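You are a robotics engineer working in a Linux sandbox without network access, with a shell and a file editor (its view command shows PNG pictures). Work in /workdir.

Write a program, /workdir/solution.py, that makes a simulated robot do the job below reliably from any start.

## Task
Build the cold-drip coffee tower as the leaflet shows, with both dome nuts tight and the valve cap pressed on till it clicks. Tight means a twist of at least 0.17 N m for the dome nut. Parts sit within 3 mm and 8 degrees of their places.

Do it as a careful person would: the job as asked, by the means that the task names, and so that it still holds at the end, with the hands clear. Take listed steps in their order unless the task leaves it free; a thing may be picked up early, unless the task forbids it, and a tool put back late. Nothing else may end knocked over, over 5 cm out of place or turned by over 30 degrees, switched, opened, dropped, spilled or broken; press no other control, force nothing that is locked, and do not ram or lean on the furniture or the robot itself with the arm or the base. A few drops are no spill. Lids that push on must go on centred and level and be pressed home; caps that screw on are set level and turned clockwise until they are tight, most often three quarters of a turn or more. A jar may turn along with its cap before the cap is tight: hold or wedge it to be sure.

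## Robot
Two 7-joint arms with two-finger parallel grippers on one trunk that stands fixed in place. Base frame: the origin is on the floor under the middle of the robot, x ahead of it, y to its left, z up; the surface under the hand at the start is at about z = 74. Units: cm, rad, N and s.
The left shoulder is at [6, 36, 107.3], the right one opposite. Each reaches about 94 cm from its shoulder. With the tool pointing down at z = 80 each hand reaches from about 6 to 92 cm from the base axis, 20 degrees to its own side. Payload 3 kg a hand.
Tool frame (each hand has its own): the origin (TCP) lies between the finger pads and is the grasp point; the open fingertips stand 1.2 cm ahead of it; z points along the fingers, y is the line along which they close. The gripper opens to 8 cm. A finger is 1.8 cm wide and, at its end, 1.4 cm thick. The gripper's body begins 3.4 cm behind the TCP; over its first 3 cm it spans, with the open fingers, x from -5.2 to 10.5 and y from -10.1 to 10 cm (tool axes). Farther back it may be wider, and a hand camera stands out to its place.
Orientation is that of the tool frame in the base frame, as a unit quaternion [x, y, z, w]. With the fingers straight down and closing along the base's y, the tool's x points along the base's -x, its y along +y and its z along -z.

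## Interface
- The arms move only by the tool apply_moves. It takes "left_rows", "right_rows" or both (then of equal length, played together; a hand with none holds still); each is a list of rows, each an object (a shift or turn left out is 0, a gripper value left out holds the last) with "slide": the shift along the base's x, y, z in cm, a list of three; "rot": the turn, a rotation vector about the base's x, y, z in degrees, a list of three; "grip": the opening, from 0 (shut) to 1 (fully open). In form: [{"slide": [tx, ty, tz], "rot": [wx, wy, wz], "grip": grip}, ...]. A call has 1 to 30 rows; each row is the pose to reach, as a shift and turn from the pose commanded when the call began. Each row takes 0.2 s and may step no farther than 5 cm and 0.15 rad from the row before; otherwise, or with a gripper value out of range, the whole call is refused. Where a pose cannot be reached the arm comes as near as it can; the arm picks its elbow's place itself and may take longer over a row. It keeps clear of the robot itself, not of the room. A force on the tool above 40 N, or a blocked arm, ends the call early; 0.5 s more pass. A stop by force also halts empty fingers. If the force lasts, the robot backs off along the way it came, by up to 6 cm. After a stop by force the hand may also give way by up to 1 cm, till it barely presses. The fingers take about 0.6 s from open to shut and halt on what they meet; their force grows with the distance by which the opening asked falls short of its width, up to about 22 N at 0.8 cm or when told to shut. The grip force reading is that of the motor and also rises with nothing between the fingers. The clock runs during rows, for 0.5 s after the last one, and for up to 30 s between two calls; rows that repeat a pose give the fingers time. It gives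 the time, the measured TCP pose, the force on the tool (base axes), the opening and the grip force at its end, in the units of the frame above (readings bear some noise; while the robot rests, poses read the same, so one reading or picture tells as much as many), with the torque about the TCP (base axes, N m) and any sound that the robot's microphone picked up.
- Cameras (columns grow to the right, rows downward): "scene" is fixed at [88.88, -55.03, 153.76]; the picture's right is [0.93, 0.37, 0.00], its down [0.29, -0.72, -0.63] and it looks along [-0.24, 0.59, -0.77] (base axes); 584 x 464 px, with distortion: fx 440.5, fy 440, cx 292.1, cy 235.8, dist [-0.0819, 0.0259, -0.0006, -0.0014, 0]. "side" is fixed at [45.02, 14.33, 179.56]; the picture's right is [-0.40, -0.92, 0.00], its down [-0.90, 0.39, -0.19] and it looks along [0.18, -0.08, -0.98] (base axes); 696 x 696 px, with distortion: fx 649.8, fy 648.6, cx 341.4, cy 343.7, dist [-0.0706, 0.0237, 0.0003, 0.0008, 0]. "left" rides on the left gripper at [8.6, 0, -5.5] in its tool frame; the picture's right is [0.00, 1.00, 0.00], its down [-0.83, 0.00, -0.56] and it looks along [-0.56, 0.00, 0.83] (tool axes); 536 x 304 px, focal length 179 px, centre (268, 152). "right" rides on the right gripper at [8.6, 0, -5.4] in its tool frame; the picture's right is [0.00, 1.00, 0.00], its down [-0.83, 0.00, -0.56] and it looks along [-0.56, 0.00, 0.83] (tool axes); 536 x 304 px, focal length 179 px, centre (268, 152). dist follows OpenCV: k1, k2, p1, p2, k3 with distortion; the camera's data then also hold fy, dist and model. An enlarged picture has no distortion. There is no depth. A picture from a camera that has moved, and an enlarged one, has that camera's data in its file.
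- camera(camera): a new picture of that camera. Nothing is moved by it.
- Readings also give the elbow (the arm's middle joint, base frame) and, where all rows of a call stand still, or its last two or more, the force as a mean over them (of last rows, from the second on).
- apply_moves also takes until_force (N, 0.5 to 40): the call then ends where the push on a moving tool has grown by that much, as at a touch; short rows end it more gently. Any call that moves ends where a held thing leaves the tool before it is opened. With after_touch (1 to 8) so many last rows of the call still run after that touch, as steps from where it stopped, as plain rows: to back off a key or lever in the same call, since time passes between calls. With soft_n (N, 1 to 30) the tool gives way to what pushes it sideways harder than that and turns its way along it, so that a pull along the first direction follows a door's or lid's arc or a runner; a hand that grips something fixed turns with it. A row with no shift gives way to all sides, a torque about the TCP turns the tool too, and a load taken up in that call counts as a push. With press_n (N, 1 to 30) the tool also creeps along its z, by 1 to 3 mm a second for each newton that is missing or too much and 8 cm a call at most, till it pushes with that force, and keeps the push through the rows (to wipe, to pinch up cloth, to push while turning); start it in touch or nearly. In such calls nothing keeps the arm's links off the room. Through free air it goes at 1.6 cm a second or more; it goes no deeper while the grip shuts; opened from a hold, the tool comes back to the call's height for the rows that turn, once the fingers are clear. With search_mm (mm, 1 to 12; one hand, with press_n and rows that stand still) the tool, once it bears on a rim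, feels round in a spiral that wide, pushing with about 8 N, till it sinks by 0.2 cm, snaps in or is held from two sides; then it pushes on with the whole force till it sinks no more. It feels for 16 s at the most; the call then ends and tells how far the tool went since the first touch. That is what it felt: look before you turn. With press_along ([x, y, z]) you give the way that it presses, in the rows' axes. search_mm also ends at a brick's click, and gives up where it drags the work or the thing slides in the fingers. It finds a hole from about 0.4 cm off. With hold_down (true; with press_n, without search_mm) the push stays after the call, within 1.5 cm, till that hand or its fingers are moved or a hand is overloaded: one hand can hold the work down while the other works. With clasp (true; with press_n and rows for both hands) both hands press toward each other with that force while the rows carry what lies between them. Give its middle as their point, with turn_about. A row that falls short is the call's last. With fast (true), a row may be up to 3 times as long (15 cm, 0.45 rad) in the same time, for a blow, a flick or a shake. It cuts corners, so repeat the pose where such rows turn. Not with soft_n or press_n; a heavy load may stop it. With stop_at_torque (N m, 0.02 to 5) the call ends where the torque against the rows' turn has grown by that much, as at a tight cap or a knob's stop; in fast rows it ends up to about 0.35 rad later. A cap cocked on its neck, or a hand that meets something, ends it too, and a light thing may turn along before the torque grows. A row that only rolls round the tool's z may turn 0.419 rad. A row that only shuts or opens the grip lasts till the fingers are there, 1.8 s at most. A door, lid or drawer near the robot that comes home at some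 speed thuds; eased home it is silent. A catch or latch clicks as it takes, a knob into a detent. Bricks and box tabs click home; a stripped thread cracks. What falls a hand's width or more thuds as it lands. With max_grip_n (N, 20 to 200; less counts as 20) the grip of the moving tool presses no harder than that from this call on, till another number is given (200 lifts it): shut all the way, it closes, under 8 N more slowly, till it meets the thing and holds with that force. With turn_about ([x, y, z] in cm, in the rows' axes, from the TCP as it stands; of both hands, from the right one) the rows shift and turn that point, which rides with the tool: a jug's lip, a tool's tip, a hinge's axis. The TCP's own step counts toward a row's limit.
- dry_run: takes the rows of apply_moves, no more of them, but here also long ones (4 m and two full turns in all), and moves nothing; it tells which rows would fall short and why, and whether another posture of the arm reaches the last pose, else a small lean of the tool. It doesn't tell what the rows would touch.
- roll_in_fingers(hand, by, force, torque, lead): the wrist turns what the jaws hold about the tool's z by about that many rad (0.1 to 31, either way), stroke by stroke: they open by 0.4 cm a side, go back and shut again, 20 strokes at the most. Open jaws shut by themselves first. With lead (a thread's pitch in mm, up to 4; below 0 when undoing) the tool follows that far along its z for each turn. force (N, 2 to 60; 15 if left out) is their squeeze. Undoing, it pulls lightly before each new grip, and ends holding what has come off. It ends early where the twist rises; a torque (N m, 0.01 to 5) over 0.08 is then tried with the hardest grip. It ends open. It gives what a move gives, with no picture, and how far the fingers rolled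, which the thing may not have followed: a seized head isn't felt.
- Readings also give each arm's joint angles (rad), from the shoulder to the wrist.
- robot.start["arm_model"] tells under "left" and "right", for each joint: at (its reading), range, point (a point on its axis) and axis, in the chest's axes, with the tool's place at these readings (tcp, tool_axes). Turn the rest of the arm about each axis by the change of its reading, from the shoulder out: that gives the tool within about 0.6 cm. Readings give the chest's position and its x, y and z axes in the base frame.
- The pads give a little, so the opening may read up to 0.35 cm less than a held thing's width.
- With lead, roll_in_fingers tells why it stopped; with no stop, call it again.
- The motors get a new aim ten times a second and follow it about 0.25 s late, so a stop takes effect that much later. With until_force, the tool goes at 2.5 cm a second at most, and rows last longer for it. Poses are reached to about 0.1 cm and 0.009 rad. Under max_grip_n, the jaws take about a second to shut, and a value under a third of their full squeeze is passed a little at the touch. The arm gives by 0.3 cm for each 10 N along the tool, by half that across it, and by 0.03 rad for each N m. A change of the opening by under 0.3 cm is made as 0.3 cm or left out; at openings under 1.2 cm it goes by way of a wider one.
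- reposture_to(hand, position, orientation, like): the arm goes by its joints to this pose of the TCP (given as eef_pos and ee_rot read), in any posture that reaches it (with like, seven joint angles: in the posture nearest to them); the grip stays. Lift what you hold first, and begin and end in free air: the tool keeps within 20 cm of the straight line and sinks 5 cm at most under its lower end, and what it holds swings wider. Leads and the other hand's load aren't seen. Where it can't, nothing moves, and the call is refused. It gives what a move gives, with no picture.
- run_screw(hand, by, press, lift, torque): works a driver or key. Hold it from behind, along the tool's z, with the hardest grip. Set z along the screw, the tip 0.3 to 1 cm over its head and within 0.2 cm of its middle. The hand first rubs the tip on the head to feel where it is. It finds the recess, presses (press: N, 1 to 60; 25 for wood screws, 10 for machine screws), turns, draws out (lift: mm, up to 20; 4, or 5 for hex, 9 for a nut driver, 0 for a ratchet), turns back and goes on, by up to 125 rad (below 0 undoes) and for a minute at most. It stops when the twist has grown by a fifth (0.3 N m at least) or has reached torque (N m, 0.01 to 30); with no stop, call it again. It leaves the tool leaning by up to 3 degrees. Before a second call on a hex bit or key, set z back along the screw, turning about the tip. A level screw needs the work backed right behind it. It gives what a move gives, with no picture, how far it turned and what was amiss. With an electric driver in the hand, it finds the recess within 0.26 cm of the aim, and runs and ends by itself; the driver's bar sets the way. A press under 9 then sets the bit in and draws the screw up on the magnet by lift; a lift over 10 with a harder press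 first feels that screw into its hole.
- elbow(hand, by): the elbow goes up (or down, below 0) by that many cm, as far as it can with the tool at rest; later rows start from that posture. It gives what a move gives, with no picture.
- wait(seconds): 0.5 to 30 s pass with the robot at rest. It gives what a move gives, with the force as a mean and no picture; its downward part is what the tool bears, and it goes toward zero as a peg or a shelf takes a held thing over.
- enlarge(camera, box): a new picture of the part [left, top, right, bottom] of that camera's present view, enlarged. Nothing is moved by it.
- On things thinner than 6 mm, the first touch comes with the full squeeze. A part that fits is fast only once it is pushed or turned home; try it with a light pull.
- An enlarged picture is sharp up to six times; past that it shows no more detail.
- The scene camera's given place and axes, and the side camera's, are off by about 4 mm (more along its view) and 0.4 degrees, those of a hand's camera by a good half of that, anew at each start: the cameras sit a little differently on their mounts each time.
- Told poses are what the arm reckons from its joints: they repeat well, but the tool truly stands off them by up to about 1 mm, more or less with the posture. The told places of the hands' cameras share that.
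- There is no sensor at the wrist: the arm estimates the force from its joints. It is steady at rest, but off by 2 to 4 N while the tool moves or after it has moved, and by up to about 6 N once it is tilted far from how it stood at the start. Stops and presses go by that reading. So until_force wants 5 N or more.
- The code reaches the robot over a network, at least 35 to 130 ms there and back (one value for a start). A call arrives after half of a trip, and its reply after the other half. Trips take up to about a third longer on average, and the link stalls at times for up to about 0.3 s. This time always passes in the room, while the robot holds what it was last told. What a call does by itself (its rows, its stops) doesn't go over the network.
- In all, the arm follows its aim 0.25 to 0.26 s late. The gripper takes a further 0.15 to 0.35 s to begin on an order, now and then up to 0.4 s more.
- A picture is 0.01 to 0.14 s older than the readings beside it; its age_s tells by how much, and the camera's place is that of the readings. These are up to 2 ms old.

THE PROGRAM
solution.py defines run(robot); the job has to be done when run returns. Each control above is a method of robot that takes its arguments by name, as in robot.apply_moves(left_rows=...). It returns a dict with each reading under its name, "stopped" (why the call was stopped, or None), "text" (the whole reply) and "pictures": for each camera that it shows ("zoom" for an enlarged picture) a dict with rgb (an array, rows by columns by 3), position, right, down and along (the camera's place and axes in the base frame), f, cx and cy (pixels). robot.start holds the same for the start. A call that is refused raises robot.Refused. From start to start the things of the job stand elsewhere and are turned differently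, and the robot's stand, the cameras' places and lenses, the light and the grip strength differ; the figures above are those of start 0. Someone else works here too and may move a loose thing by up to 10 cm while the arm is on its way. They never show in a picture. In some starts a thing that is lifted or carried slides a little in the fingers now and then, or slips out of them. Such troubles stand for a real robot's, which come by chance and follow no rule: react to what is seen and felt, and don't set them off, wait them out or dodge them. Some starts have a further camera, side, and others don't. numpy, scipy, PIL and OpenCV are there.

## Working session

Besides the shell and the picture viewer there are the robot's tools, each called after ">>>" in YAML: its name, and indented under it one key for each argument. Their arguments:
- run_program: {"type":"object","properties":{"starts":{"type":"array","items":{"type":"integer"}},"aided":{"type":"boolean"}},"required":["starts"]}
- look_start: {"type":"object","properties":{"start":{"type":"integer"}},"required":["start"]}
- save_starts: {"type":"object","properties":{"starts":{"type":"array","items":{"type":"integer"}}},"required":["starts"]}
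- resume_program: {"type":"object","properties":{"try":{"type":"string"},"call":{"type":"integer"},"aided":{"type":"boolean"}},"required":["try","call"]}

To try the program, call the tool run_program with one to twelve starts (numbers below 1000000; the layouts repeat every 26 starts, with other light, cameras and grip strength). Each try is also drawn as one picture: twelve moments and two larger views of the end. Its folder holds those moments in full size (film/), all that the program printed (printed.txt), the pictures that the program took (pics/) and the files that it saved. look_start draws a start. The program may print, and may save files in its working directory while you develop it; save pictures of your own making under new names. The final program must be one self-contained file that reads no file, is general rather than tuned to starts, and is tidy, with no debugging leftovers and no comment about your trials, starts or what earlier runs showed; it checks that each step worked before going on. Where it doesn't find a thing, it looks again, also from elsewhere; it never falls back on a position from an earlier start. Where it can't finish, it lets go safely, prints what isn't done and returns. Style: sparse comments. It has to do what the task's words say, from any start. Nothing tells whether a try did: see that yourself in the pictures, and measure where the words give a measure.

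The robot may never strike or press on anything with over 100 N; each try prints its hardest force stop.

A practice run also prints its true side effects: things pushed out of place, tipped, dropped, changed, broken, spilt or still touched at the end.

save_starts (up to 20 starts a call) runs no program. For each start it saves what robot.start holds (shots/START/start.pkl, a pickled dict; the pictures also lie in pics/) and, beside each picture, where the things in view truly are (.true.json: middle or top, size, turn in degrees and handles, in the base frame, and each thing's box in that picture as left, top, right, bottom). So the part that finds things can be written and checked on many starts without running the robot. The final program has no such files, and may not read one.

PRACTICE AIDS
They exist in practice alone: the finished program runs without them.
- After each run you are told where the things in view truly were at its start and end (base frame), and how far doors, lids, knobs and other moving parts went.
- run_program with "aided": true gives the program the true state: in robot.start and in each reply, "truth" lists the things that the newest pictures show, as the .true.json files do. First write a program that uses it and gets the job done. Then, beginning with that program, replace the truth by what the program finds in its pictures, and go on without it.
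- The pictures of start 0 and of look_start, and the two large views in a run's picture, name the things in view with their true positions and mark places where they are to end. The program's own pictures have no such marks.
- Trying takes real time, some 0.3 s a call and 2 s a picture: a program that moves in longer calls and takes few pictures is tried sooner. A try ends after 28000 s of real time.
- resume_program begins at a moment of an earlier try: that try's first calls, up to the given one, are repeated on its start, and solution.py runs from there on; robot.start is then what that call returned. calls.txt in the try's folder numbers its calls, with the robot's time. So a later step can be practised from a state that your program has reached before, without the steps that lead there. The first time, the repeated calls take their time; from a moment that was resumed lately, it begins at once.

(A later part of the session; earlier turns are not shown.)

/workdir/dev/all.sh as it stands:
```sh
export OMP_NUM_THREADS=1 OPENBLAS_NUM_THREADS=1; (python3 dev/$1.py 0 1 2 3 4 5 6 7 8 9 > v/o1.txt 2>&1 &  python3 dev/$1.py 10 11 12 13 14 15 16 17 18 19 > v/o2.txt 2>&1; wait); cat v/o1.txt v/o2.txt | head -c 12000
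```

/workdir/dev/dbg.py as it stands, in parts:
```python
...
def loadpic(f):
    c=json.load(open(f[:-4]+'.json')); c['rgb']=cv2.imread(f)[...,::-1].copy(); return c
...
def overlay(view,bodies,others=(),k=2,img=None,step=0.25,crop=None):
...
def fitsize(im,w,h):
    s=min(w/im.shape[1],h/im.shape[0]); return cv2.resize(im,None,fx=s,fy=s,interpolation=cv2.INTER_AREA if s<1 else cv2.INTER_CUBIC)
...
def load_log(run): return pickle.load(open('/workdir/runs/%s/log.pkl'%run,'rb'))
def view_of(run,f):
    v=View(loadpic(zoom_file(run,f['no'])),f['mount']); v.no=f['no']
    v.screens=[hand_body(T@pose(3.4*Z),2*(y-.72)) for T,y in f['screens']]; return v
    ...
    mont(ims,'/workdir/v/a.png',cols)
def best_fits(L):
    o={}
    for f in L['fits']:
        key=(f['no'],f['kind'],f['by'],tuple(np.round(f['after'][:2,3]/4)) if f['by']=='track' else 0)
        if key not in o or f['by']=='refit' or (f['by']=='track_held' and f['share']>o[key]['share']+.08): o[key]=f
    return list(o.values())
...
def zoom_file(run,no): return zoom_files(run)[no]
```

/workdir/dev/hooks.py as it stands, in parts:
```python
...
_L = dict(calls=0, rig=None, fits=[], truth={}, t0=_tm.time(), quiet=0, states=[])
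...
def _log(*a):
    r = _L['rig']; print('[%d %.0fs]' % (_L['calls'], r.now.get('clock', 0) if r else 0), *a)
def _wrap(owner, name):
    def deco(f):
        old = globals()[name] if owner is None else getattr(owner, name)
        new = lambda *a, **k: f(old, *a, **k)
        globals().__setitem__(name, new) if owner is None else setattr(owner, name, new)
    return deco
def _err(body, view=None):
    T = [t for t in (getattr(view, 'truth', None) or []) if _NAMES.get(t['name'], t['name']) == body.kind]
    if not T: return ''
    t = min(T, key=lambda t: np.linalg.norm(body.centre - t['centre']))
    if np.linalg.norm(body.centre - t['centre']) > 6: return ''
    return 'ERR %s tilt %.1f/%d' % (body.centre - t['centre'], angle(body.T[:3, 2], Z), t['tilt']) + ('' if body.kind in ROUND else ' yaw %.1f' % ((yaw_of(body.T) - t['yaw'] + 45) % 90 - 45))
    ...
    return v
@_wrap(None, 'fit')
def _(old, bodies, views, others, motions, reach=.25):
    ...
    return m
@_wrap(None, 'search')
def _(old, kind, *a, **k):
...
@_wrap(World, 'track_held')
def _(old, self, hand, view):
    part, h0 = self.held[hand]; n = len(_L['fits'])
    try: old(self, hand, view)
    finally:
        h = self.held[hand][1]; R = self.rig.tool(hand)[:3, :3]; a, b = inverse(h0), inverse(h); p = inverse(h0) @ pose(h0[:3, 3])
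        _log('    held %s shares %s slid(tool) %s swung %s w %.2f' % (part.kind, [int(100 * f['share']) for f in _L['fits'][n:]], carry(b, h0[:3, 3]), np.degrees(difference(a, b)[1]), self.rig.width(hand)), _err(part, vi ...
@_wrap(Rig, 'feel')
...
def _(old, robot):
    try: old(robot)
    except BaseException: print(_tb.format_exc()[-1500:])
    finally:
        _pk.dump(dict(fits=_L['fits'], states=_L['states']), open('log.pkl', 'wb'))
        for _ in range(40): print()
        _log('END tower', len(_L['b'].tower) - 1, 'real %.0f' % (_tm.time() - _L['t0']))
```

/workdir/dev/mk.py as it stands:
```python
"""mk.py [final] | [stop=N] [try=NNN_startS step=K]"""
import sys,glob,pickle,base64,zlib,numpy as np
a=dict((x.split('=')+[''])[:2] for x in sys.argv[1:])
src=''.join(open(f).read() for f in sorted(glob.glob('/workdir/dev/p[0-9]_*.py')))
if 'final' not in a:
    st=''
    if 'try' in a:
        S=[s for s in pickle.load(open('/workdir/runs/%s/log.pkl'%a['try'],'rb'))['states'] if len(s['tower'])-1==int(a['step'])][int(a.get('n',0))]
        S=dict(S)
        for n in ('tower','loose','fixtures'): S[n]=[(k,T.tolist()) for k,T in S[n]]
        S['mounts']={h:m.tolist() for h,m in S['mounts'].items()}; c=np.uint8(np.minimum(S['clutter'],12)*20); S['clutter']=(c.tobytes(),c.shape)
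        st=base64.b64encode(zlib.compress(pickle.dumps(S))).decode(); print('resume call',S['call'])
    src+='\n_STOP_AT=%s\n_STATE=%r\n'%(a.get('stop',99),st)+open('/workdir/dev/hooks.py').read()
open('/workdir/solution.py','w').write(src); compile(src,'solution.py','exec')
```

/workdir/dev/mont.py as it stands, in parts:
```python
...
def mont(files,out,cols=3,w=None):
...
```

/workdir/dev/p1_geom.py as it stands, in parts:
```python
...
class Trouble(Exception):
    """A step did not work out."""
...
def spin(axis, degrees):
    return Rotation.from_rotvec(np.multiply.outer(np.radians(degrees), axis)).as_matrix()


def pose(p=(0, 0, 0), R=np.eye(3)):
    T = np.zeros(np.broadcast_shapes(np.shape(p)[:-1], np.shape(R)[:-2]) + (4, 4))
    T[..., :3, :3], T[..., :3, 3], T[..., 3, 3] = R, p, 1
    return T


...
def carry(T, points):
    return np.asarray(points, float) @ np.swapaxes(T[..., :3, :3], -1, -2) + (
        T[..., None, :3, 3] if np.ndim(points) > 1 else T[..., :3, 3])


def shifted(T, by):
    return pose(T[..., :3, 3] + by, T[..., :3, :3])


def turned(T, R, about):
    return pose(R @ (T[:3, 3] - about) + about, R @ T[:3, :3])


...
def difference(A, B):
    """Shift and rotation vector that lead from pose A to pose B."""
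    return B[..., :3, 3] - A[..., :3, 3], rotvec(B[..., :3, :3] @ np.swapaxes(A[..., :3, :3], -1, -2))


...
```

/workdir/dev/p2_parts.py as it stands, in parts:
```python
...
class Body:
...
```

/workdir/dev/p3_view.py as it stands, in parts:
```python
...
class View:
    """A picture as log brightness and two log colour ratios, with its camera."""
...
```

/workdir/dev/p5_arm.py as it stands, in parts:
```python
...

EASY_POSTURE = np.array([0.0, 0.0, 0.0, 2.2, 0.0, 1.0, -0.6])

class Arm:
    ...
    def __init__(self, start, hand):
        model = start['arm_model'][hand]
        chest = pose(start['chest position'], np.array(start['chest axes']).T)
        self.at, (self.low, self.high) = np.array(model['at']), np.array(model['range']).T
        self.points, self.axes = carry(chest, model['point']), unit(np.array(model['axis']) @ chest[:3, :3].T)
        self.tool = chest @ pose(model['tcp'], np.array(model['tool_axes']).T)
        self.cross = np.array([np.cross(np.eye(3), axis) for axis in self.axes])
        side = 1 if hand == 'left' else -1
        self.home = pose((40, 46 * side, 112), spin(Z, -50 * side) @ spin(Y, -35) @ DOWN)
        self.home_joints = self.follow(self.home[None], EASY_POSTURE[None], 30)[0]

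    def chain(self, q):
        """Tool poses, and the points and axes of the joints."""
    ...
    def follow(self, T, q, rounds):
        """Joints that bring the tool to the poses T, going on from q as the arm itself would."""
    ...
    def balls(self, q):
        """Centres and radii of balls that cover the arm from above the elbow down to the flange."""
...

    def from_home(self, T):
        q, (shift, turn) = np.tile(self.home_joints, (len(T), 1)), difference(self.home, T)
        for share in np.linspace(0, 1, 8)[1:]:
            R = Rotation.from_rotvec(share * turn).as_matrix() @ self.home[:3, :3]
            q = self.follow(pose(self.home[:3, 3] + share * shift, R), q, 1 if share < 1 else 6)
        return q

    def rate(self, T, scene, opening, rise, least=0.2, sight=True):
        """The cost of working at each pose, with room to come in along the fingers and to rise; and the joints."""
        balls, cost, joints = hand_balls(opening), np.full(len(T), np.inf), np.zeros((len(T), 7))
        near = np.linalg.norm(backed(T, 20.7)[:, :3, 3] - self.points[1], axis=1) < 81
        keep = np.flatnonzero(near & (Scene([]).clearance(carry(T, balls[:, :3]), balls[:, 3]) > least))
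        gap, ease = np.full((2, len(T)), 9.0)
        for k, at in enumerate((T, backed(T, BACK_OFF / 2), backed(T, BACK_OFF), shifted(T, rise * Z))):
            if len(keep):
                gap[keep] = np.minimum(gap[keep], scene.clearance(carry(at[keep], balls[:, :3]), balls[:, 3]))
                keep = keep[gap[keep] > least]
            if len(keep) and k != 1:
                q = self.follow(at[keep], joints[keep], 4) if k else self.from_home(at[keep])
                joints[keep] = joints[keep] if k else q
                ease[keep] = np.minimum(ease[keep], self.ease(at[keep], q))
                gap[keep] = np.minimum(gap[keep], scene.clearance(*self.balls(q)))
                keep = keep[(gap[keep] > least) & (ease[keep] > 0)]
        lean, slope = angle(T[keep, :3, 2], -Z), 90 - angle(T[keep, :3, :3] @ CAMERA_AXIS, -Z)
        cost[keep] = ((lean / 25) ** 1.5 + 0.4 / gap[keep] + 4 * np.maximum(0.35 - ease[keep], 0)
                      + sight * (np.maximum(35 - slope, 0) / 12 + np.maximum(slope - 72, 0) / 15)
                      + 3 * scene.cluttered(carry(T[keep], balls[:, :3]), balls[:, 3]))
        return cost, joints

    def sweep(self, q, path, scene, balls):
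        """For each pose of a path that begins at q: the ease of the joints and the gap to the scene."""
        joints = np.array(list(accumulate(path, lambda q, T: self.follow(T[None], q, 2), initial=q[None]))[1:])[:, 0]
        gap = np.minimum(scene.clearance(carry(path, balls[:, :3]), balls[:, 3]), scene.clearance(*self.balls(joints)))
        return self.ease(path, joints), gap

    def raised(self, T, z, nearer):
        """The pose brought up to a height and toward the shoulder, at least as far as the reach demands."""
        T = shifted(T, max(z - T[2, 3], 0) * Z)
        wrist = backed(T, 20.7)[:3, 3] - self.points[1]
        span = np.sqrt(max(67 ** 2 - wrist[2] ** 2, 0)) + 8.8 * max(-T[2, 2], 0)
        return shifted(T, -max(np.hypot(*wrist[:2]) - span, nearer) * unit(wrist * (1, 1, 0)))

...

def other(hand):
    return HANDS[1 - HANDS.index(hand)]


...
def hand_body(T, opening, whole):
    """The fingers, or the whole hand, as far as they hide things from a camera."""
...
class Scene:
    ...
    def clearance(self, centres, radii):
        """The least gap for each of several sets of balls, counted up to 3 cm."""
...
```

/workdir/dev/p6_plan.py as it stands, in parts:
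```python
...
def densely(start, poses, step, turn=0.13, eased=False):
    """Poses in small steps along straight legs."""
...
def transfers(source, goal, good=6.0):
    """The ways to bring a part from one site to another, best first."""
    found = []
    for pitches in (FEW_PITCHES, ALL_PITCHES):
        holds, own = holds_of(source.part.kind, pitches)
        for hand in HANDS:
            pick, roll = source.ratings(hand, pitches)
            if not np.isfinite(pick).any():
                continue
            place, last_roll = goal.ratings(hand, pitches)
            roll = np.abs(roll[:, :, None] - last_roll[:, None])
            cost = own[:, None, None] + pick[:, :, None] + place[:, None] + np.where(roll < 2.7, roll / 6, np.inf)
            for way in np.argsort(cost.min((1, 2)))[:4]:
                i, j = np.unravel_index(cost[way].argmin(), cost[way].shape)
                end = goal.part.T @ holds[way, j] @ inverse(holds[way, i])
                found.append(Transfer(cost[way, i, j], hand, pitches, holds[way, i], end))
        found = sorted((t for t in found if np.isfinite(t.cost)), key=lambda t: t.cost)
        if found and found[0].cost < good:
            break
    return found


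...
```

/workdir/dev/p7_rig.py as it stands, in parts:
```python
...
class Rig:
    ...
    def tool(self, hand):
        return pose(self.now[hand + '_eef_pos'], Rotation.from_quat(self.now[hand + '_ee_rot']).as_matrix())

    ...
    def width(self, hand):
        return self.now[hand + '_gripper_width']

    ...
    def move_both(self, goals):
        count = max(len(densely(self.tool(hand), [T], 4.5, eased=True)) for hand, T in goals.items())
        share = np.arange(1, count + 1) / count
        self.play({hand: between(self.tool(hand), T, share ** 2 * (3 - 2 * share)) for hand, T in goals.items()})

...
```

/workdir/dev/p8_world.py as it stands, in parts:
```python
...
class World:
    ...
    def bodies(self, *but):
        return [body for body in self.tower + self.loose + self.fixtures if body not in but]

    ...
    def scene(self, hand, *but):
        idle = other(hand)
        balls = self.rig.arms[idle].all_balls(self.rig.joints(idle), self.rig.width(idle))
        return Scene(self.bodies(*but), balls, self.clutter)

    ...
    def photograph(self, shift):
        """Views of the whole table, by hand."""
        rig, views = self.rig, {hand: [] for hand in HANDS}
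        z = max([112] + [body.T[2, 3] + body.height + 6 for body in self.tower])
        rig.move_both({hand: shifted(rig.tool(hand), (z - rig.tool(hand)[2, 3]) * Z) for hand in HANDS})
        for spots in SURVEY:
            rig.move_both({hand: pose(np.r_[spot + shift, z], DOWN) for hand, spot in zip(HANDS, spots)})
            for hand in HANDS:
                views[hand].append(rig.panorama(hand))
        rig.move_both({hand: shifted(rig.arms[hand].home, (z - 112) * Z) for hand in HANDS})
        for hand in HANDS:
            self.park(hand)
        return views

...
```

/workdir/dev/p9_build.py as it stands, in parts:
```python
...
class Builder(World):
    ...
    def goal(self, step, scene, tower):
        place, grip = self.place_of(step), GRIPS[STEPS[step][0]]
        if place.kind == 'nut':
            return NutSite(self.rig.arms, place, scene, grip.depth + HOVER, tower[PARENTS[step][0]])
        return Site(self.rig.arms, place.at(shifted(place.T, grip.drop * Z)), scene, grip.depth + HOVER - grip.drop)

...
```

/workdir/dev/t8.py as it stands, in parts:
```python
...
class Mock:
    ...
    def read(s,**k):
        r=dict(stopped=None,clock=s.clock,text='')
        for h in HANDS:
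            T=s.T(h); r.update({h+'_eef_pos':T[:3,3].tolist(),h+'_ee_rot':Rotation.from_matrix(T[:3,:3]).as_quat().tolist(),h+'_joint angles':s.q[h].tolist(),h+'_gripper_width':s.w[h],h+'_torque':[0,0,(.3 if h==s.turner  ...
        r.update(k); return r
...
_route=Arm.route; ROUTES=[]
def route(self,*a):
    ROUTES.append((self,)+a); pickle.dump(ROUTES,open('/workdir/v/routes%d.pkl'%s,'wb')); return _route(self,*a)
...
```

View /workdir/v/a.png

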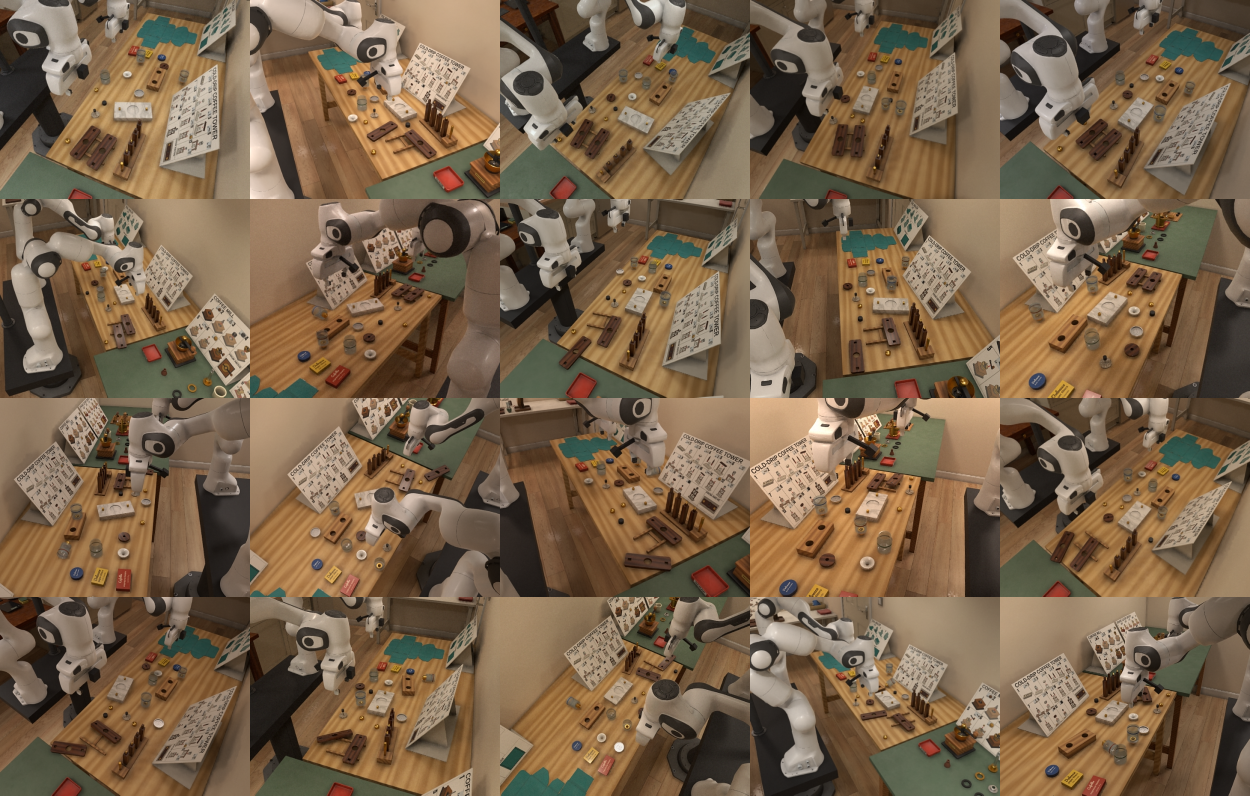

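```bash
cd /workdir; cat > dev/ed.py <<'E'
import re
def sub(f,a,b):
    f='/workdir/dev/'+[g for g in __import__('os').listdir('/workdir/dev') if g.startswith(f)][0]
    s=open(f).read(); assert s.count(a)>=1,(f,a); open(f,'w').write(s.replace(a,b))
def span(f,a,b,new):
    f='/workdir/dev/'+[g for g in __import__('os').listdir('/workdir/dev') if g.startswith(f)][0]
    s=open(f).read(); i=s.index(a); j=s.index(b,i) if b else len(s); open(f,'w').write(s[:i]+new+s[j:])
E
python3 - <<'E'
exec(open('/workdir/dev/ed.py').read())
sub('p5',"EASY_POSTURE = np.array([0.0, 0.0, 0.0, 2.2, 0.0, 1.0, -0.6])","EASY_POSTURE = np.array([0.1, 0.4, 0.05, 1.9, 0.0, 0.85, -0.7])")
sub('p5',"pose((40, 46 * side, 112), spin(Z, -50 * side)","pose((63, 45 * side, 105), spin(Z, -82 * side)")
span('p5',"    def from_home","    def rate",'''    def posture(self, T):
        """The joints that the arm comes to have at these poses."""
        easy = self.chain(EASY_POSTURE[None])[0][0]
        q, (shift, turn) = np.tile(EASY_POSTURE, (len(T), 1)), difference(easy, T)
        for share in np.linspace(0, 1, 8)[1:]:
            R = Rotation.from_rotvec(share * turn).as_matrix() @ easy[:3, :3]
            q = self.follow(pose(easy[:3, 3] + share * shift, R), q, 1 if share < 1 else 6)
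        return q

''')
sub('p5',"self.from_home(at[keep])","self.posture(at[keep])")
span('p5',"    def route","def other",'''    def detours(self, q, start, goal):
        """Batches of ways to the goal: straight or over the top, then with sidesteps at both ends."""
        aim, low, dice = self.posture(goal[None])[0], min(start[2, 3], goal[2, 3]), np.random.default_rng(0)
        tops = list(product((low + 5, low + 11, low + 18, 112, 120, 128), (0, 10, 20)))

        def over(first, last, z, nearer):
            first, last = self.raised(first, z, nearer), self.raised(last, z, nearer)
            if abs(aim[6] - q[6]) < 2.2:
                return [first, last]
            return [first, pose((first + last)[:3, 3] / 2, self.chain((q + aim)[None] / 2)[0][0, :3, :3]), last]

        ways = [over(start, goal, 0, 0)[1:-1]]
        for z, nearer in tops:
            top = over(start, goal, z, nearer)
            ways += [top, top[1:], top[:-1]]
            if nearer:
                ways.append([self.raised(start, z, 0)] + top + [self.raised(goal, z, 0)])
        yield ways
        for _ in range(4):
            ways = []
            for top in 4 * tops:
                first, last = (shifted(T, dice.normal(2 * Z, (5, 5, 2)) * dice.integers(3)) for T in (start, goal))
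                ways.append([first] + over(first, last, *top) + [last])
            yield ways

    def route(self, q, start, goal, scene, balls):
        """Poses that lead to the goal clear of the scene."""
        ends = scene.clearance(carry(np.array([start, goal]), balls[:, :3]), balls[:, 3])
        ends = np.minimum(ends, scene.clearance(*self.balls(np.vstack([q, self.posture(goal[None])]))))
        best, widest = None, min(0.3, ends.min() - 0.1)
        for ways in self.detours(q, start, goal):
            paths = [densely(start, way + [goal], 2.0, 0.1) for way in ways]
            for k in np.argsort([len(path) + 3 * len(way) for path, way in zip(paths, ways)]):
                away = [np.linalg.norm(paths[k][:, :3, 3] - T[:3, 3], axis=1) for T in (start, goal)]
                slack = 2.5 - np.minimum(2.5, np.min(ends[:, None] + 0.2 * np.array(away), 0))
                if np.min(scene.clearance(carry(paths[k], balls[:, :3]), balls[:, 3]) + slack) > widest:
                    ease, gap = self.sweep(q, paths[k], scene, balls)
                    if ease.min() > -0.07 and gap.min() > min(0.2, ends.min() - 0.1) and np.min(gap + slack) > widest:
                        best, widest = ways[k] + [goal], np.min(gap + slack)
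                if widest > 2.2:
                    break
            if widest > 1.5:
                break
        if best is None:
            raise Trouble('no clear way')
        return best


''')
sub('p8',"rig.move_both({hand: shifted(rig.arms[hand].home, (z - 112) * Z) for hand in HANDS})","rig.move_both({hand: shifted(rig.arms[hand].home, (z - rig.arms[hand].home[2, 3]) * Z) for hand in HANDS})")
sub('p8',"        rig.move_both({hand: shifted(rig.tool(hand), (z - rig.tool(hand)[2, 3]) * Z) for hand in HANDS})","        rig.move_both({hand: lifted(rig.tool(hand), z) for hand in HANDS})")
sub('p8',"shifted(rig.arms[hand].home, (z - rig.arms[hand].home[2, 3]) * Z)","lifted(rig.arms[hand].home, z)")
sub('p5',"T = shifted(T, max(z - T[2, 3], 0) * Z)","T = lifted(T, z)")
sub('p1',"def turned(",'''def lifted(T, z):
    return shifted(T, max(z - T[2, 3], 0) * Z)


def turned(''')
sub('p6',"np.where(roll < 2.7, roll / 6, np.inf)","roll / 6 + (roll > 2.7)")
E
time sh dev/all.sh t8 | grep -v Trying | cut -c1-330
```

```text
0 tower 17 sim 1009 real 22 nut r c7.0 lean 10/9 | t55 | t70 | nut r c3.1 lean 0/0 | t170 | t70
1 tower 17 sim 1074 real 19 glass l c7.6 lean 33/75 | nut l c5.7 lean 10/10 | t40 | t70 | nut r c5.6 lean 0/0 | t60 | t60
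2 tower 17 sim 1005 real 23 nut r c3.9 lean 0/0 | t80 | t170 | nut r c4.4 lean 0/0 | t170 | t75
3 tower 12 sim 655 real 19 nut r c4.3 lean 10/10 | t170 | t125 | nut r c5.9 lean 10/10 | short 0.3 | short 0.2 | t20 | t5 | build>do_step>tighten
4 tower 17 sim 1013 real 25 nut r c3.6 lean 0/0 | t170 | t25 | nut r c5.4 lean 0/0 | t15 | t105
5 tower 17 sim 988 real 27 nut r c3.7 lean 0/0 | t70 | t170 | nut l c6.2 lean 10/10 | t165 | t0
6 tower 17 sim 1104 real 31 tank l c7.2 lean 21/50 STAGE | nut l c5.7 lean 10/10 | t100 | t10 | nut r c1.5 lean 0/0 STAGE | nut l c5.8 lean 10/10 | t70 | t40
7 tower 17 sim 1032 real 21 tank l c5.7 lean 30/30 STAGE | nut r c3.8 lean 0/0 | t70 | t170 | nut r c4.8 lean 0/0 | t60 | t60
8 tower 17 sim 1175 real 26 nut r c1.9 lean 0/0 STAGE | nut r c3.2 lean 0/0 | t170 | t160 | nut r c1.5 lean 0/0 STAGE | nut l c14.9 lean 45/44 | t30 | t30
9 tower 17 sim 978 real 25 nut r c3.3 lean 0/0 | t170 | t140 | nut r c5.1 lean 0/0 | t105 | t15
10 tower 17 sim 1020 real 23 nut l c3.3 lean 0/0 | t100 | t170 | nut r c2.9 lean 0/0 | t100 | t170
11 tower 17 sim 1028 real 22 nut r c6.2 lean 10/10 | t110 | t60 | nut r c5.3 lean 0/0 | t45 | t75
12 tower 17 sim 1197 real 26 sieve l c3.0 lean 10/10 STAGE | tank l c7.1 lean 14/50 STAGE | nut r c3.8 lean 0/0 | t80 | t170 | nut l c2.9 lean 0/0 | t15 | t35
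13 tower 17 sim 1068 real 21 cap r c1.8 lean 0/0 STAGE | nut r c3.0 lean 0/0 | t100 | t170 | nut r c5.0 lean 0/0 | t15 | t105
14 tower 17 sim 1029 real 22 cap r c3.2 lean 10/10 STAGE | nut r c2.5 lean 0/0 | t50 | t170 | nut r c4.9 lean 0/0 | t75 | t45
15 tower 17 sim 1021 real 20 nut r c3.8 lean 0/0 | t65 | t85 | nut r c5.1 lean 0/0 | t105 | t15
16 tower 17 sim 1128 real 32 glass l c5.3 lean 14/51 STAGE | sieve r c7.1 lean 30/30 | nut l c5.5 lean 0/0 | t105 | t15 | nut r c5.0 lean 0/0 | t45 | t75
17 tower 13 sim 922 real 23 shelf r c8.1 lean 19/20 | nut l c4.6 lean 0/0 | t105 | t15 | nut l c5.0 lean 10/10 | t110 | t45 | build>do_step
18 tower 17 sim 1062 real 23 cap r c2.5 lean 10/10 STAGE | sieve r c7.5 lean 30/30 | nut r c2.5 lean 0/0 | t50 | t170 | nut r c4.9 lean 0/0 | t30 | t80
19 tower 16 sim 1042 real 26 glass l c5.4 lean 21/51 STAGE | lid l c7.5 lean 30/30 STAGE | nut r c4.6 lean 10/10 | t105 | t60 | nut r c4.6 lean 0/0 | t90 | t30 | build>do_step
real	4m2.980s
user	7m59.696s
sys	0m1.927s
```

```bash
cd /workdir; python3 - <<'E'
exec(open('/workdir/dev/ed.py').read())
span('hooks',"@_wrap(None, 'fit')","@_wrap(None, 'search')",'''@_wrap(None, 'hand_body')
def _(old, *a):
    b = old(*a); b.args = a; return b
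@_wrap(None, 'fit')
def _(old, bodies, views, others, motions, reach=.25):
    before = [b.T.copy() for b in bodies]; s = old(bodies, views, others, motions, reach)
    if 0 < len(views) <= 2 and not _L['quiet'] and all(v.no for v in views):
        v = views[0]; _L['last'] = s
        _L['fits'].append(dict(no=v.no, views=[(v.no, v.mount, [b.args for b in v.screens], v.hand) for v in views], kind=bodies[0].kind, before=before[0], after=bodies[0].T.copy(), share=s, others=[(b.kind, b.T) for b in others], motions=motions, reach=reach, by=_sys._getframe(2).f_code.co_name, truth=v.truth))
        by = _L['fits'][-1]['by']
        if by in ('track', 'track_base', 'verify'):
            b = bodies[0]; _log('    %s %s v%d share %.2f moved %s turn %s' % (by, b.kind, len(views), s, b.centre - b.at(before[0]).centre, np.degrees(difference(before[0], b.T)[1])), _err(b, v))
    return s
@_wrap(None, 'refit')
def _(old, body, views, others, rough=1.):
    c = body.centre; m = old(body, views, others, rough)
    if len(views) <= 2: _log('    refit %s v%d merit %.2f share %.2f moved %s' % (body.kind, len(views), m, _L.get('last', 0), body.centre - c), _err(body, views[0]))
    elif _sys._getframe(2).f_code.co_name == 'recheck': _log('    recheck %s merit %.2f moved %s' % (body.kind, m, body.centre - c))
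    return m
''')
sub('hooks',"def _(old, self, hand, view):\n    part, h0","def _(old, self, hand, views):\n    part, h0")
sub('hooks',"try: old(self, hand, view)","try: old(self, hand, views)")
sub('hooks',"self.rig.width(hand)), _err(part, view))","self.rig.width(hand)), 'v%d' % len(views), _err(part, views[0]))")
sub('hooks',"for _ in range(40): print()","for _ in range(40): print(' ' * 60)")
span('dbg',"def view_of","def best_fits",'''def view_of(run,f,k=0):
    no,mount,screens,hand=f['views'][k]
    v=View(loadpic(zoom_file(run,no)),mount,[hand_body(*a) for a in screens]); v.no=no; v.hand=hand; return v
def views_in(run,f): return [view_of(f.get('run',run),f,k) for k in range(len(f['views']))]
def others_in(f): return [Body(a,T) for a,T in f['others']]
def show_fits(run,F,k=1,cols=4,crop=None,which='after',raw=False,size=None,only=None):
    ims=[]
    for f in F:
      for v in views_in(run,f)[only or slice(None)]:
        im=overlay(v,[Body(f['kind'],f[which])],others_in(f),k=k,crop=crop,step=(100 if raw else .25) )
        if size: im=fitsize(im,*size)
        cv2.putText(im,'%d %s %s %d'%(f['no'],f['by'][:9],f['kind'],100*f['share']),(3,14),0,.45,(255,255,255),1,cv2.LINE_AA); ims.append(im)
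    mont(ims,'/workdir/v/a.png',cols)
''')
E
python3 dev/mk.py
```

```text
(no output)
```

>>> run_program:
  starts: [2,10,9,4]
  aided: true

```text
start 2: the program ran to its end; ended at 264 s after 219 calls; force stops 0; side effects: dt sieve is still touched; picture: runs/020_start2/film.png
truly, at the start (base frame, cm): tower base middle [68.0, -3.4, 76.1], turned 8.0 degrees; lower post middle [74.7, -19.5, 81.8], turned -97.0 degrees; upper post middle [73.6, -28.6, 81.1], turned -97.0 degrees; tower shelf middle [48.9, -28.2, 76.0], turned -76.0 degrees; lower post middle [74.1, -24.0, 81.8], turned -97.0 degrees; upper post middle [73.0, -33.1, 81.1], turned -97.0 degrees; tower shelf middle [59.5, -27.3, 76.0], turned -82.0 degrees; coffee flask middle [58.9, 21.9, 77.9], turned -152.0 degrees; flask funnel middle [56.7, 9.0, 74.8], turned -153.0 degrees; brew glass middle [71.0, 36.0, 78.2], turned -16.0 degrees; water tank middle [44.1, 16.4, 78.8], turned 52.0 degrees; filter disc middle [42.5, -13.3, 76.2], turned -153.0 degrees; drip sieve middle [49.9, 26.3, 74.7], turned 80.0 degrees; valve needle middle [72.3, -37.8, 79.8], turned -97.0 degrees; tank lid middle [46.2, 0.5, 74.8], turned -66.0 degrees; dome nut middle [53.4, -13.0, 74.9], turned 112.0 degrees
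truly, at the end (base frame, cm): tower base middle [68.0, -3.4, 76.1], turned 8.0 degrees; lower post middle [74.7, -19.5, 81.8], turned -97.0 degrees; upper post middle [73.6, -28.6, 81.1], turned -97.0 degrees; tower shelf middle [48.9, -28.2, 76.0], turned -76.0 degrees; lower post middle [74.1, -24.0, 81.8], turned -97.0 degrees; upper post middle [73.0, -33.1, 81.1], turned -97.0 degrees; tower shelf middle [59.5, -27.3, 76.0], turned -82.0 degrees; coffee flask middle [67.9, -3.4, 80.2], turned -174.0 degrees; flask funnel middle [56.7, 9.0, 74.8], turned -153.0 degrees; brew glass middle [71.0, 36.0, 78.2], turned -16.0 degrees; water tank middle [44.1, 16.4, 78.8], turned 52.0 degrees; filter disc middle [42.5, -13.3, 76.2], turned -153.0 degrees; drip sieve middle [67.8, -3.5, 87.3], turned 41.0 degrees; valve needle middle [72.3, -37.8, 79.8], turned -97.0 degrees; tank lid middle [46.2, 0.5, 74.8], turned -66.0 degrees; dome nut middle [53.4, -13.0, 74.9], turned 112.0 degrees
dError
NotImplementedError

                                                            
                                                            
                                                            
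                                                            
                                                            
                                                            
                                                            
                                                            
                                                            
                                                            
                                                            
                                                            
                                                            
                                                            
                                                            
                                                            
                                                            
                                                            
                                                            
                                                            
                                                            
                                                            
                                                            
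                                                            
                                                            
                                                            
                                                            
                                                            
                                                            
                                                            
                                                            
                                                            
                                                            
                                                            
                                                            
                                                            
                                                            
                                                            
                                                            
                                                            
[219 264s] END tower 1 real 231

start 10: the program ran to its end; ended at 1184 s after 749 calls; force stops 0; side effects: dt nut1 is still touched; dt high0 does not stay where it was left; dt nut0 does not stay where it was left; picture: runs/020_start10/film.png
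truly, at the start (base frame, cm): tower base middle [63.4, -3.1, 76.1], turned 22.0 degrees; lower post middle [75.4, -18.8, 81.8], turned -90.0 degrees; upper post middle [75.4, -28.0, 81.1], turned -90.0 degrees; tower shelf middle [53.7, -47.3, 74.6], turned -8.0 degrees; lower post middle [75.4, -23.4, 81.8], turned -90.0 degrees; upper post middle [75.4, -32.6, 81.1], turned -90.0 degrees; tower shelf middle [65.4, -30.7, 76.0], turned -90.0 degrees; coffee flask middle [67.0, 26.6, 77.9], turned -17.0 degrees; flask funnel middle [54.8, 25.3, 74.8], turned 146.0 degrees; brew glass middle [81.2, 27.6, 76.6], turned -1.0 degrees; water tank middle [81.5, 7.2, 79.6], turned -87.0 degrees; filter disc middle [54.9, -20.8, 76.2], turned -173.0 degrees; drip sieve middle [47.6, -13.1, 74.7], turned -17.0 degrees; valve needle middle [75.4, -37.3, 79.8], turned -90.0 degrees; tank lid middle [56.0, 15.3, 74.8], turned 128.0 degrees; dome nut middle [48.1, 3.7, 74.9], turned -78.0 degrees
truly, at the end (base frame, cm): tower base middle [63.4, -3.1, 76.1], turned 22.0 degrees; lower post middle [57.1, -5.6, 83.7], turned -68.0 degrees; upper post middle [76.9, -40.5, 100.9], turned -164.0 degrees; tower shelf middle [63.5, -3.1, 88.4], turned 21.0 degrees; lower post middle [69.7, -0.6, 83.6], turned -69.0 degrees; upper post middle [64.0, -38.2, 104.3], turned -164.0 degrees; tower shelf middle [69.8, -43.8, 103.1], turned -10.0 degrees; coffee flask middle [63.5, -3.2, 80.2], turned -42.0 degrees; flask funnel middle [63.5, -3.2, 84.1], turned 123.0 degrees; brew glass middle [63.4, -3.1, 90.6], turned 41.0 degrees; water tank middle [81.5, 7.2, 79.6], turned -87.0 degrees; filter disc middle [63.5, -3.1, 91.8], turned -151.0 degrees; drip sieve middle [63.4, -3.1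, 95.0], turned -12.0 degrees; valve needle middle [75.4, -37.3, 79.8], turned -90.0 degrees; tank lid middle [56.0, 15.3, 74.8], turned 128.0 degrees; dome nut middle [76.0, -46.4, 101.6], turned -174.0 degrees
ror
NotImplementedError

                                                            
                                                            
                                                            
                                                            
                                                            
                                                            
                                                            
                                                            
                                                            
                                                            
                                                            
                                                            
                                                            
                                                            
                                                            
                                                            
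                                                            
                                                            
                                                            
                                                            
                                                            
                                                            
                                                            
                                                            
                                                            
                                                            
                                                            
                                                            
                                                            
                                                            
                                                            
                                                            
                                                            
                                                            
                                                            
                                                            
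                                                            
                                                            
                                                            
                                                            
[749 1184s] END tower 12 real 1364

start 9: the program ran to its end; ended at 423 s after 366 calls; force stops 0; side effects: dt high0 is still touched; picture: runs/020_start9/film.png
truly, at the start (base frame, cm): tower base middle [62.5, 2.0, 76.1], turned 85.0 degrees; lower post middle [74.7, -17.3, 81.8], turned -99.0 degrees; upper post middle [73.3, -26.4, 81.1], turned -99.0 degrees; tower shelf middle [50.7, -26.1, 76.0], turned -92.0 degrees; lower post middle [74.0, -21.8, 81.8], turned -99.0 degrees; upper post middle [72.6, -30.9, 81.1], turned -99.0 degrees; tower shelf middle [59.7, -26.5, 76.0], turned -92.0 degrees; coffee flask middle [58.7, 22.1, 77.9], turned -144.0 degrees; flask funnel middle [51.0, -1.5, 74.8], turned -169.0 degrees; brew glass middle [87.6, 20.5, 78.2], turned 27.0 degrees; water tank middle [75.6, -6.1, 78.8], turned 45.0 degrees; filter disc middle [50.2, 27.4, 76.2], turned -166.0 degrees; drip sieve middle [45.4, 9.3, 74.7], turned 47.0 degrees; valve needle middle [71.9, -35.6, 79.8], turned -99.0 degrees; tank lid middle [43.5, 18.5, 74.8], turned 67.0 degrees; dome nut middle [58.2, -13.1, 74.9], turned -117.0 degrees
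truly, at the end (base frame, cm): tower base middle [62.5, 2.0, 76.1], turned 85.0 degrees; lower post middle [63.1, 8.8, 83.6], turned -94.0 degrees; upper post middle [63.2, 8.8, 99.0], turned -85.0 degrees; tower shelf middle [62.5, 2.0, 88.4], turned -95.0 degrees; lower post middle [61.9, -4.8, 83.7], turned -95.0 degrees; upper post middle [72.6, -31.0, 81.1], turned -99.0 degrees; tower shelf middle [59.7, -26.5, 76.0], turned -92.0 degrees; coffee flask middle [62.5, 2.1, 80.2], turned -164.0 degrees; flask funnel middle [62.5, 2.0, 84.1], turned -159.0 degrees; brew glass middle [62.5, 2.1, 90.6], turned 6.0 degrees; water tank middle [75.6, -6.1, 78.8], turned 45.0 degrees; filter disc middle [62.5, 2.0, 91.8], turned 174.0 degrees; drip sieve middle [62.5, 2.1, 95.0], turned 58.0 degrees; valve needle middle [71.8, -35.6, 79.8], turned -99.0 degrees; tank lid middle [43.5, 18.5, 74.8], turned 67.0 degrees; dome nut middle [58.2, -13.1, 74.9], turned -117.0 degrees
dError
NotImplementedError

                                                            
                                                            
                                                            
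                                                            
                                                            
                                                            
                                                            
                                                            
                                                            
                                                            
                                                            
                                                            
                                                            
                                                            
                                                            
                                                            
                                                            
                                                            
                                                            
                                                            
                                                            
                                                            
                                                            
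                                                            
                                                            
                                                            
                                                            
                                                            
                                                            
                                                            
                                                            
                                                            
                                                            
                                                            
                                                            
                                                            
                                                            
                                                            
                                                            
                                                            
[366 424s] END tower 8 real 328

start 4: the program ran to its end; ended at 182 s after 127 calls; force stops 0; side effects: dt flask is still touched; picture: runs/020_start4/film.png
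truly, at the start (base frame, cm): tower base middle [63.6, -1.6, 76.1], turned -90.0 degrees; lower post middle [72.6, -15.9, 81.8], turned -83.0 degrees; upper post middle [73.8, -25.1, 81.1], turned -83.0 degrees; tower shelf middle [52.6, -23.5, 76.0], turned -95.0 degrees; lower post middle [73.2, -20.5, 81.8], turned -83.0 degrees; upper post middle [74.4, -29.6, 81.1], turned -83.0 degrees; tower shelf middle [61.6, -24.3, 76.0], turned -95.0 degrees; coffee flask middle [42.1, 14.0, 77.9], turned -54.0 degrees; flask funnel middle [60.8, 29.9, 74.8], turned 71.0 degrees; brew glass middle [79.9, 28.1, 78.2], turned -130.0 degrees; water tank middle [74.5, 2.0, 78.8], turned -141.0 degrees; filter disc middle [50.2, -3.4, 76.2], turned -53.0 degrees; drip sieve middle [52.3, 25.5, 74.7], turned 169.0 degrees; valve needle middle [75.0, -34.3, 79.8], turned -83.0 degrees; tank lid middle [51.9, 7.5, 74.8], turned 29.0 degrees; dome nut middle [44.6, -20.7, 74.9], turned -128.0 degrees
truly, at the end (base frame, cm): tower base middle [63.6, -1.6, 76.1], turned -90.0 degrees; lower post middle [72.6, -15.9, 81.8], turned -83.0 degrees; upper post middle [73.8, -25.1, 81.1], turned -83.0 degrees; tower shelf middle [52.6, -23.5, 76.0], turned -95.0 degrees; lower post middle [73.2, -20.5, 81.8], turned -83.0 degrees; upper post middle [74.4, -29.6, 81.1], turned -83.0 degrees; tower shelf middle [61.6, -24.3, 76.0], turned -95.0 degrees; coffee flask middle [63.7, -1.8, 83.8], turned -84.0 degrees; flask funnel middle [60.8, 29.9, 74.8], turned 71.0 degrees; brew glass middle [79.9, 28.1, 78.2], turned -130.0 degrees; water tank middle [74.5, 2.0, 78.8], turned -141.0 degrees; filter disc middle [50.2, -3.4, 76.2], turned -53.0 degrees; drip sieve middle [52.3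, 25.5, 74.7], turned 169.0 degrees; valve needle middle [75.0, -34.3, 79.8], turned -83.0 degrees; tank lid middle [51.9, 7.5, 74.8], turned 29.0 degrees; dome nut middle [44.6, -20.7, 74.9], turned -128.0 degrees
dError
NotImplementedError

                                                            
                                                            
                                                            
                                                            
                                                            
                                                            
                                                            
                                                            
                                                            
                                                            
                                                            
                                                            
                                                            
                                                            
                                                            
                                                            
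                                                            
                                                            
                                                            
                                                            
                                                            
                                                            
                                                            
                                                            
                                                            
                                                            
                                                            
                                                            
                                                            
                                                            
                                                            
                                                            
                                                            
                                                            
                                                            
                                                            
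                                                            
                                                            
                                                            
                                                            
[127 182s] END tower 0 real 178
```

```bash
cd /workdir; sed -i "s/for _ in range(40): print(' ' \* 60)/print(' ' * 3000)/" dev/hooks.py; grep -v '^ *$' runs/020_start2/printed.txt | grep -v '^  File\|^    \(self\|~\|raise\|return\)' | sed -n '17,70p' | cut -c1-210; echo; grep -v '^ *$' runs/020_start4/printed.txt | sed -n '17,18p;35,62p' | cut -c1-210
```

```text
[66 77s] calibrated n 11 q 0.57 [-0.11  0.07  0.1 ] [-0.28 -0.09 -0.12] [67.92 -3.3  76.28]
[81 110s] calibrated n 11 q 0.53 [-0.33 -0.08 -0.29] [-0.05  0.02 -0.31] [68.   -3.39 76.11]
[81 110s]     search base [(1.26, [67.9, -3.4, 76.2], 0)]
[81 110s]     search full rack [(1.04, [73.6, -28.7, 81.2], 0), (0.67, [74.2, -24.1, 81.2], 0)]
[81 110s]     search leaflet [(1.43, [91.3, 4.8, 87.4], 60), (1.06, [90.7, 1.5, 87.4], 60)]
[81 110s]     search shelf [(0.92, [59.5, -27.3, 75.9], 0), (0.92, [59.5, -27.3, 75.9], 0)]
[81 110s]     search shelf [(0.9, [49.0, -28.2, 75.8], 2), (0.9, [49.0, -28.2, 75.8], 2)]
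[81 110s]     search holder [(0.82, [69.9, 22.0, 75.8], 0), (0.47, [69.9, 19.2, 75.8], 0)]
[81 110s]     search tank [(0.98, [44.0, 16.3, 78.9], 0), (0.37, [93.0, -52.5, 77.9], 51)]
[81 110s]     search glass [(0.92, [70.8, 36.1, 78.3], 0), (0.25, [38.9, -37.6, 76.6], 50)]
[81 110s]     search flask [(1.0, [58.8, 22.0, 78.2], 0), (0.26, [34.7, -40.8, 77.8], 0)]
[81 110s]     search lid [(0.71, [46.1, 0.4, 74.9], 0), (0.27, [56.6, 9.4, 74.9], 0)]
[81 110s]     search sieve [(0.94, [56.6, 9.3, 74.7], 0), (0.92, [49.8, 26.3, 74.8], 0)]
[81 110s]     search funnel [(0.99, [49.8, 26.4, 75.1], 0), (0.71, [89.2, 24.1, 75.1], 0)]
[81 110s]     search filter [(1.26, [42.5, -13.3, 76.2], 0), (0.22, [52.7, -3.6, 76.4], 0)]
[81 110s]     search cap [(1.33, [53.5, -4.2, 74.8], 0), (0.46, [81.8, -55.5, 74.8], 0)]
[81 110s]     search nut [(1.15, [53.3, -12.9, 74.8], 0), (1.08, [40.9, -38.4, 74.9], 0)]
[81 110s]     search nut [(1.08, [40.9, -38.4, 74.9], 0), (0.57, [58.9, 41.3, 74.8], 0)]
[81 110s] awkward []
[81 110s] STEP 0 flask real 142
[81 110s]   pick flask [58.8  21.95 78.21] tilt 0 left cost 0.3 lean 0/0 hold [0. 0. 5.] to [67.92 -3.36 76.34]
[84 141s]     refit flask v2 merit 0.89 share 0.33 moved [ 0.02 -0.02 -0.  ] ERR [-0.07  0.03  0.31] tilt 0.0/0
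[88 146s]     feel 10 met False left [-0.04  0.02  0.03] F [-1.9, 0.4, 0.6]
[95 152s]     held flask shares [32, 23, 23, 23, 21, 22, 14, 13, 15] slid(tool) [-0.04  0.01  0.12] swung [ 0.09 -0.12 -0.  ] w 5.62 v2 ERR [-0.05  0.03  0.22] tilt 0.4/0
[97 155s]     track_base base v1 share 0.52 moved [ 0.05  0.02 -0.  ] turn [0.   0.   0.03] ERR [-0.03  0.06  0.09] tilt 0.0/0 yaw -0.3
[99 155s]     held flask shares [32, 22, 15, 24, 18, 20, 10, 10, 14] slid(tool) [-0.16  0.05  0.14] swung [-0.5   0.34 -0.03] w 5.62 v2 ERR [ 0.03 -0.05  0.  ] tilt 0.3/1
[99 155s]     track base v2 share 0.33 moved [-0.03 -0.01 -0.  ] turn [ 0.    0.   -0.01] ERR [-0.06  0.04  0.09] tilt 0.0/0 yaw -0.3
[102 156s]     held flask shares [31, 22, 23, 22, 23, 21, 12, 17, 12] slid(tool) [ 0.04 -0.04  0.04] swung [-0.55 -0.12  0.03] w 5.62 v2 ERR [ 0.09 -0.02 -0.05] tilt 0.6/1
[102 156s]     track base v2 share 0.33 moved [-0.08  0.02  0.  ] turn [0.   0.   0.03] ERR [-0.13  0.07  0.09] tilt 0.0/0 yaw -0.3
[106 162s]     feel 8 met True left [ 0.12 -0.02  0.52] F [0.0, 0.4, 1.5]
[110 165s]     verify flask v2 share 0.34 moved [ 0.04 -0.11 -0.08] turn [ 0.98 -0.43 -0.  ] ERR [ 0.01 -0.04 -0.04] tilt 1.1/0
[112 170s] STEP 1 funnel real 167
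[112 170s]   pick funnel [49.81 26.38 75.12] tilt 0 left cost 0.8 lean 0/0 hold [0.  0.  1.6] to [67.87 -3.33 83.34]
[115 173s]     refit funnel v2 merit 0.90 share 0.34 moved [-0.03  0.12  0.02] 
[119 179s]     feel 10 met True left [-0.    0.09  0.45] F [0.1, 0.0, 1.9]
Trying again: the hand met something on its way to the funnel
n.py", line 1646, in _
    _log('  pick', part.kind, part.centre, 'tilt %d' % angle(part.T[:3, 2], Z), way.hand, 'cost %.1f lean %d/%d hold %s' % (way.cost, angle((part.T @ way.hold)[:3, 2], -Z), angle((way.end @ way.hold)[:3, 2], -Z
                                                                                                                                                                                                                  
[172 211s]     recheck lower post merit 0.95 moved [-0.03  0.04 -0.  ]
[172 211s]     recheck lower post merit 0.95 moved [-0.04  0.07  0.05]
[172 211s]     recheck upper post merit 0.98 moved [-0.02  0.04  0.03]
[172 211s]     recheck upper post merit 0.92 moved [-0.01  0.03  0.03]
[172 211s]     recheck needle merit 1.12 moved [-0.01 -0.   -0.16]
[172 211s]     recheck shelf merit 0.93 moved [0.01 0.01 0.  ]
[172 211s]     recheck shelf merit 0.86 moved [ 0.02 -0.   -0.04]
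[172 211s]     recheck tank merit 0.98 moved [0.04 0.01 0.01]
[172 211s]     recheck glass merit 0.94 moved [ 0.01 -0.   -0.03]
[172 211s]     recheck lid merit 0.81 moved [-0.03  0.09  0.12]
[172 211s]     recheck sieve merit 0.93 moved [-0.01 -0.   -0.  ]
[172 211s]     recheck funnel merit 0.04 moved [-0.36 -0.28 -0.01]
[172 211s]     recheck filter merit 1.24 moved [ 0.   -0.01  0.03]
[172 211s]     recheck cap merit 1.32 moved [-0.01  0.    0.05]
[172 211s]     recheck nut merit 1.19 moved [-0.01  0.01  0.04]

[66 78s] calibrated n 11 q 0.57 [-0.17  0.04  0.12] [-0.11  0.14 -0.01] [63.54 -1.64 76.3 ]
[81 109s] calibrated n 11 q 0.56 [-0.03  0.12 -0.2 ] [-0.27 -0.02 -0.16] [63.72 -1.57 76.18]
[81 109s] awkward []
[81 109s] STEP 0 flask real 144
[81 109s]   pick flask [42.   13.98 78.13] tilt 0 right cost 0.3 lean 0/0 hold [0. 0. 5.] to [63.65 -1.61 76.38]
[84 144s]     refit flask v2 merit 0.94 share 0.35 moved [0.01 0.08 0.01] ERR [-0.09  0.06  0.24] tilt 0.0/0
[88 149s]     feel 10 met False left [-0.03 -0.02 -0.06] F [1.1, -1.0, 0.2]
[95 155s]     held flask shares [30, 25, 22, 26, 22, 21, 14, 19, 11] slid(tool) [-0.06  0.02  0.06] swung [-0.32 -1.33 -0.01] w 5.74 v2 ERR [-0.1  -0.05  0.21] tilt 1.4/0
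[97 158s]     track_base base v1 share 0.52 moved [ 0.08 -0.02  0.  ] turn [0.   0.   0.08] ERR [ 0.13 -0.02  0.13] tilt 0.0/0 yaw -0.0
[99 158s]     held flask shares [28, 28, 24, 29, 26, 23, 18, 17, 16] slid(tool) [ 0.01 -0.03 -0.01] swung [-0.   -1.45  0.01] w 5.74 v2 ERR [-0.11  0.13  0.17] tilt 1.4/1
[99 158s]     track base v2 share 0.34 moved [-0.1  -0.02 -0.  ] turn [0.   0.   0.85] ERR [ 0.03 -0.05  0.13] tilt 0.0/0 yaw 0.8
[102 160s]     held flask shares [25, 26, 26, 28, 23, 21, 18, 22, 14] slid(tool) [-0.01 -0.03  0.01] swung [-0.02 -0.25  0.01] w 5.74 v2 ERR [-0.16  0.15  0.17] tilt 0.3/3
[102 160s]     track base v2 share 0.30 moved [-0.03  0.   -0.  ] turn [ 0.    0.   -0.04] ERR [ 0.   -0.04  0.13] tilt 0.0/0 yaw 0.8
[106 164s]     feel 8 met True left [-0.08  0.13  0.79] F [0.2, 0.1, 1.3]
[109 166s]     held flask shares [28, 27, 22, 30, 24, 22, 19, 17, 16] slid(tool) [-0.01 -0.02 -0.01] swung [0.01 0.07 0.01] w 5.74 v2 ERR [-0.1   0.1   0.14] tilt 0.4/3
[109 166s]     track base v2 share 0.35 moved [ 0.03 -0.02 -0.  ] turn [0.   0.   0.16] ERR [ 0.03 -0.06  0.13] tilt 0.0/0 yaw 0.9
[112 168s]     held flask shares [25, 27, 27, 28, 23, 20, 19, 25, 14] slid(tool) [0.02 0.01 0.07] swung [0.09 0.2  0.  ] w 5.74 v2 ERR [-0.11  0.19  0.18] tilt 0.6/3
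[112 168s]     track base v2 share 0.31 moved [0.   0.01 0.  ] turn [ 0.    0.   -0.01] ERR [ 0.03 -0.05  0.13] tilt 0.0/0 yaw 0.9
[116 173s]     feel 8 met True left [0.02 0.06 0.9 ] F [-0.2, -0.3, -0.3]
[119 174s]     held flask shares [29, 28, 25, 30, 23, 23, 19, 17, 14] slid(tool) [-0.01  0.   -0.05] swung [-0.11 -0.09 -0.01] w 5.74 v2 ERR [-0.18  0.12  0.2 ] tilt 0.3/3
[119 174s]     track base v2 share 0.34 moved [-0.   -0.02  0.  ] turn [ 0.    0.   -0.01] ERR [ 0.03 -0.07  0.13] tilt 0.0/0 yaw 0.9
[122 176s]     held flask shares [25, 26, 25, 28, 22, 21, 18, 22, 14] slid(tool) [-0.    0.01  0.01] swung [-0.06 -0.13 -0.01] w 5.74 v2 ERR [-0.16  0.17  0.22] tilt 0.3/3
[122 176s]     track base v2 share 0.33 moved [-0.02 -0.01  0.  ] turn [ 0.    0.   -0.14] ERR [ 0.01 -0.08  0.13] tilt 0.0/0 yaw 0.8
[126 180s]     feel 8 met True left [0.02 0.03 0.94] F [0.4, -1.0, -0.3]
Trying again: the flask does not go into its seat
  File "solution.py", line 1657, in _
    return old(self, step)
  File "solution.py", line 1523, in do_step
    end = self.insert(hand, step, way.end)
  File "solution.py", line 1425, in insert
```

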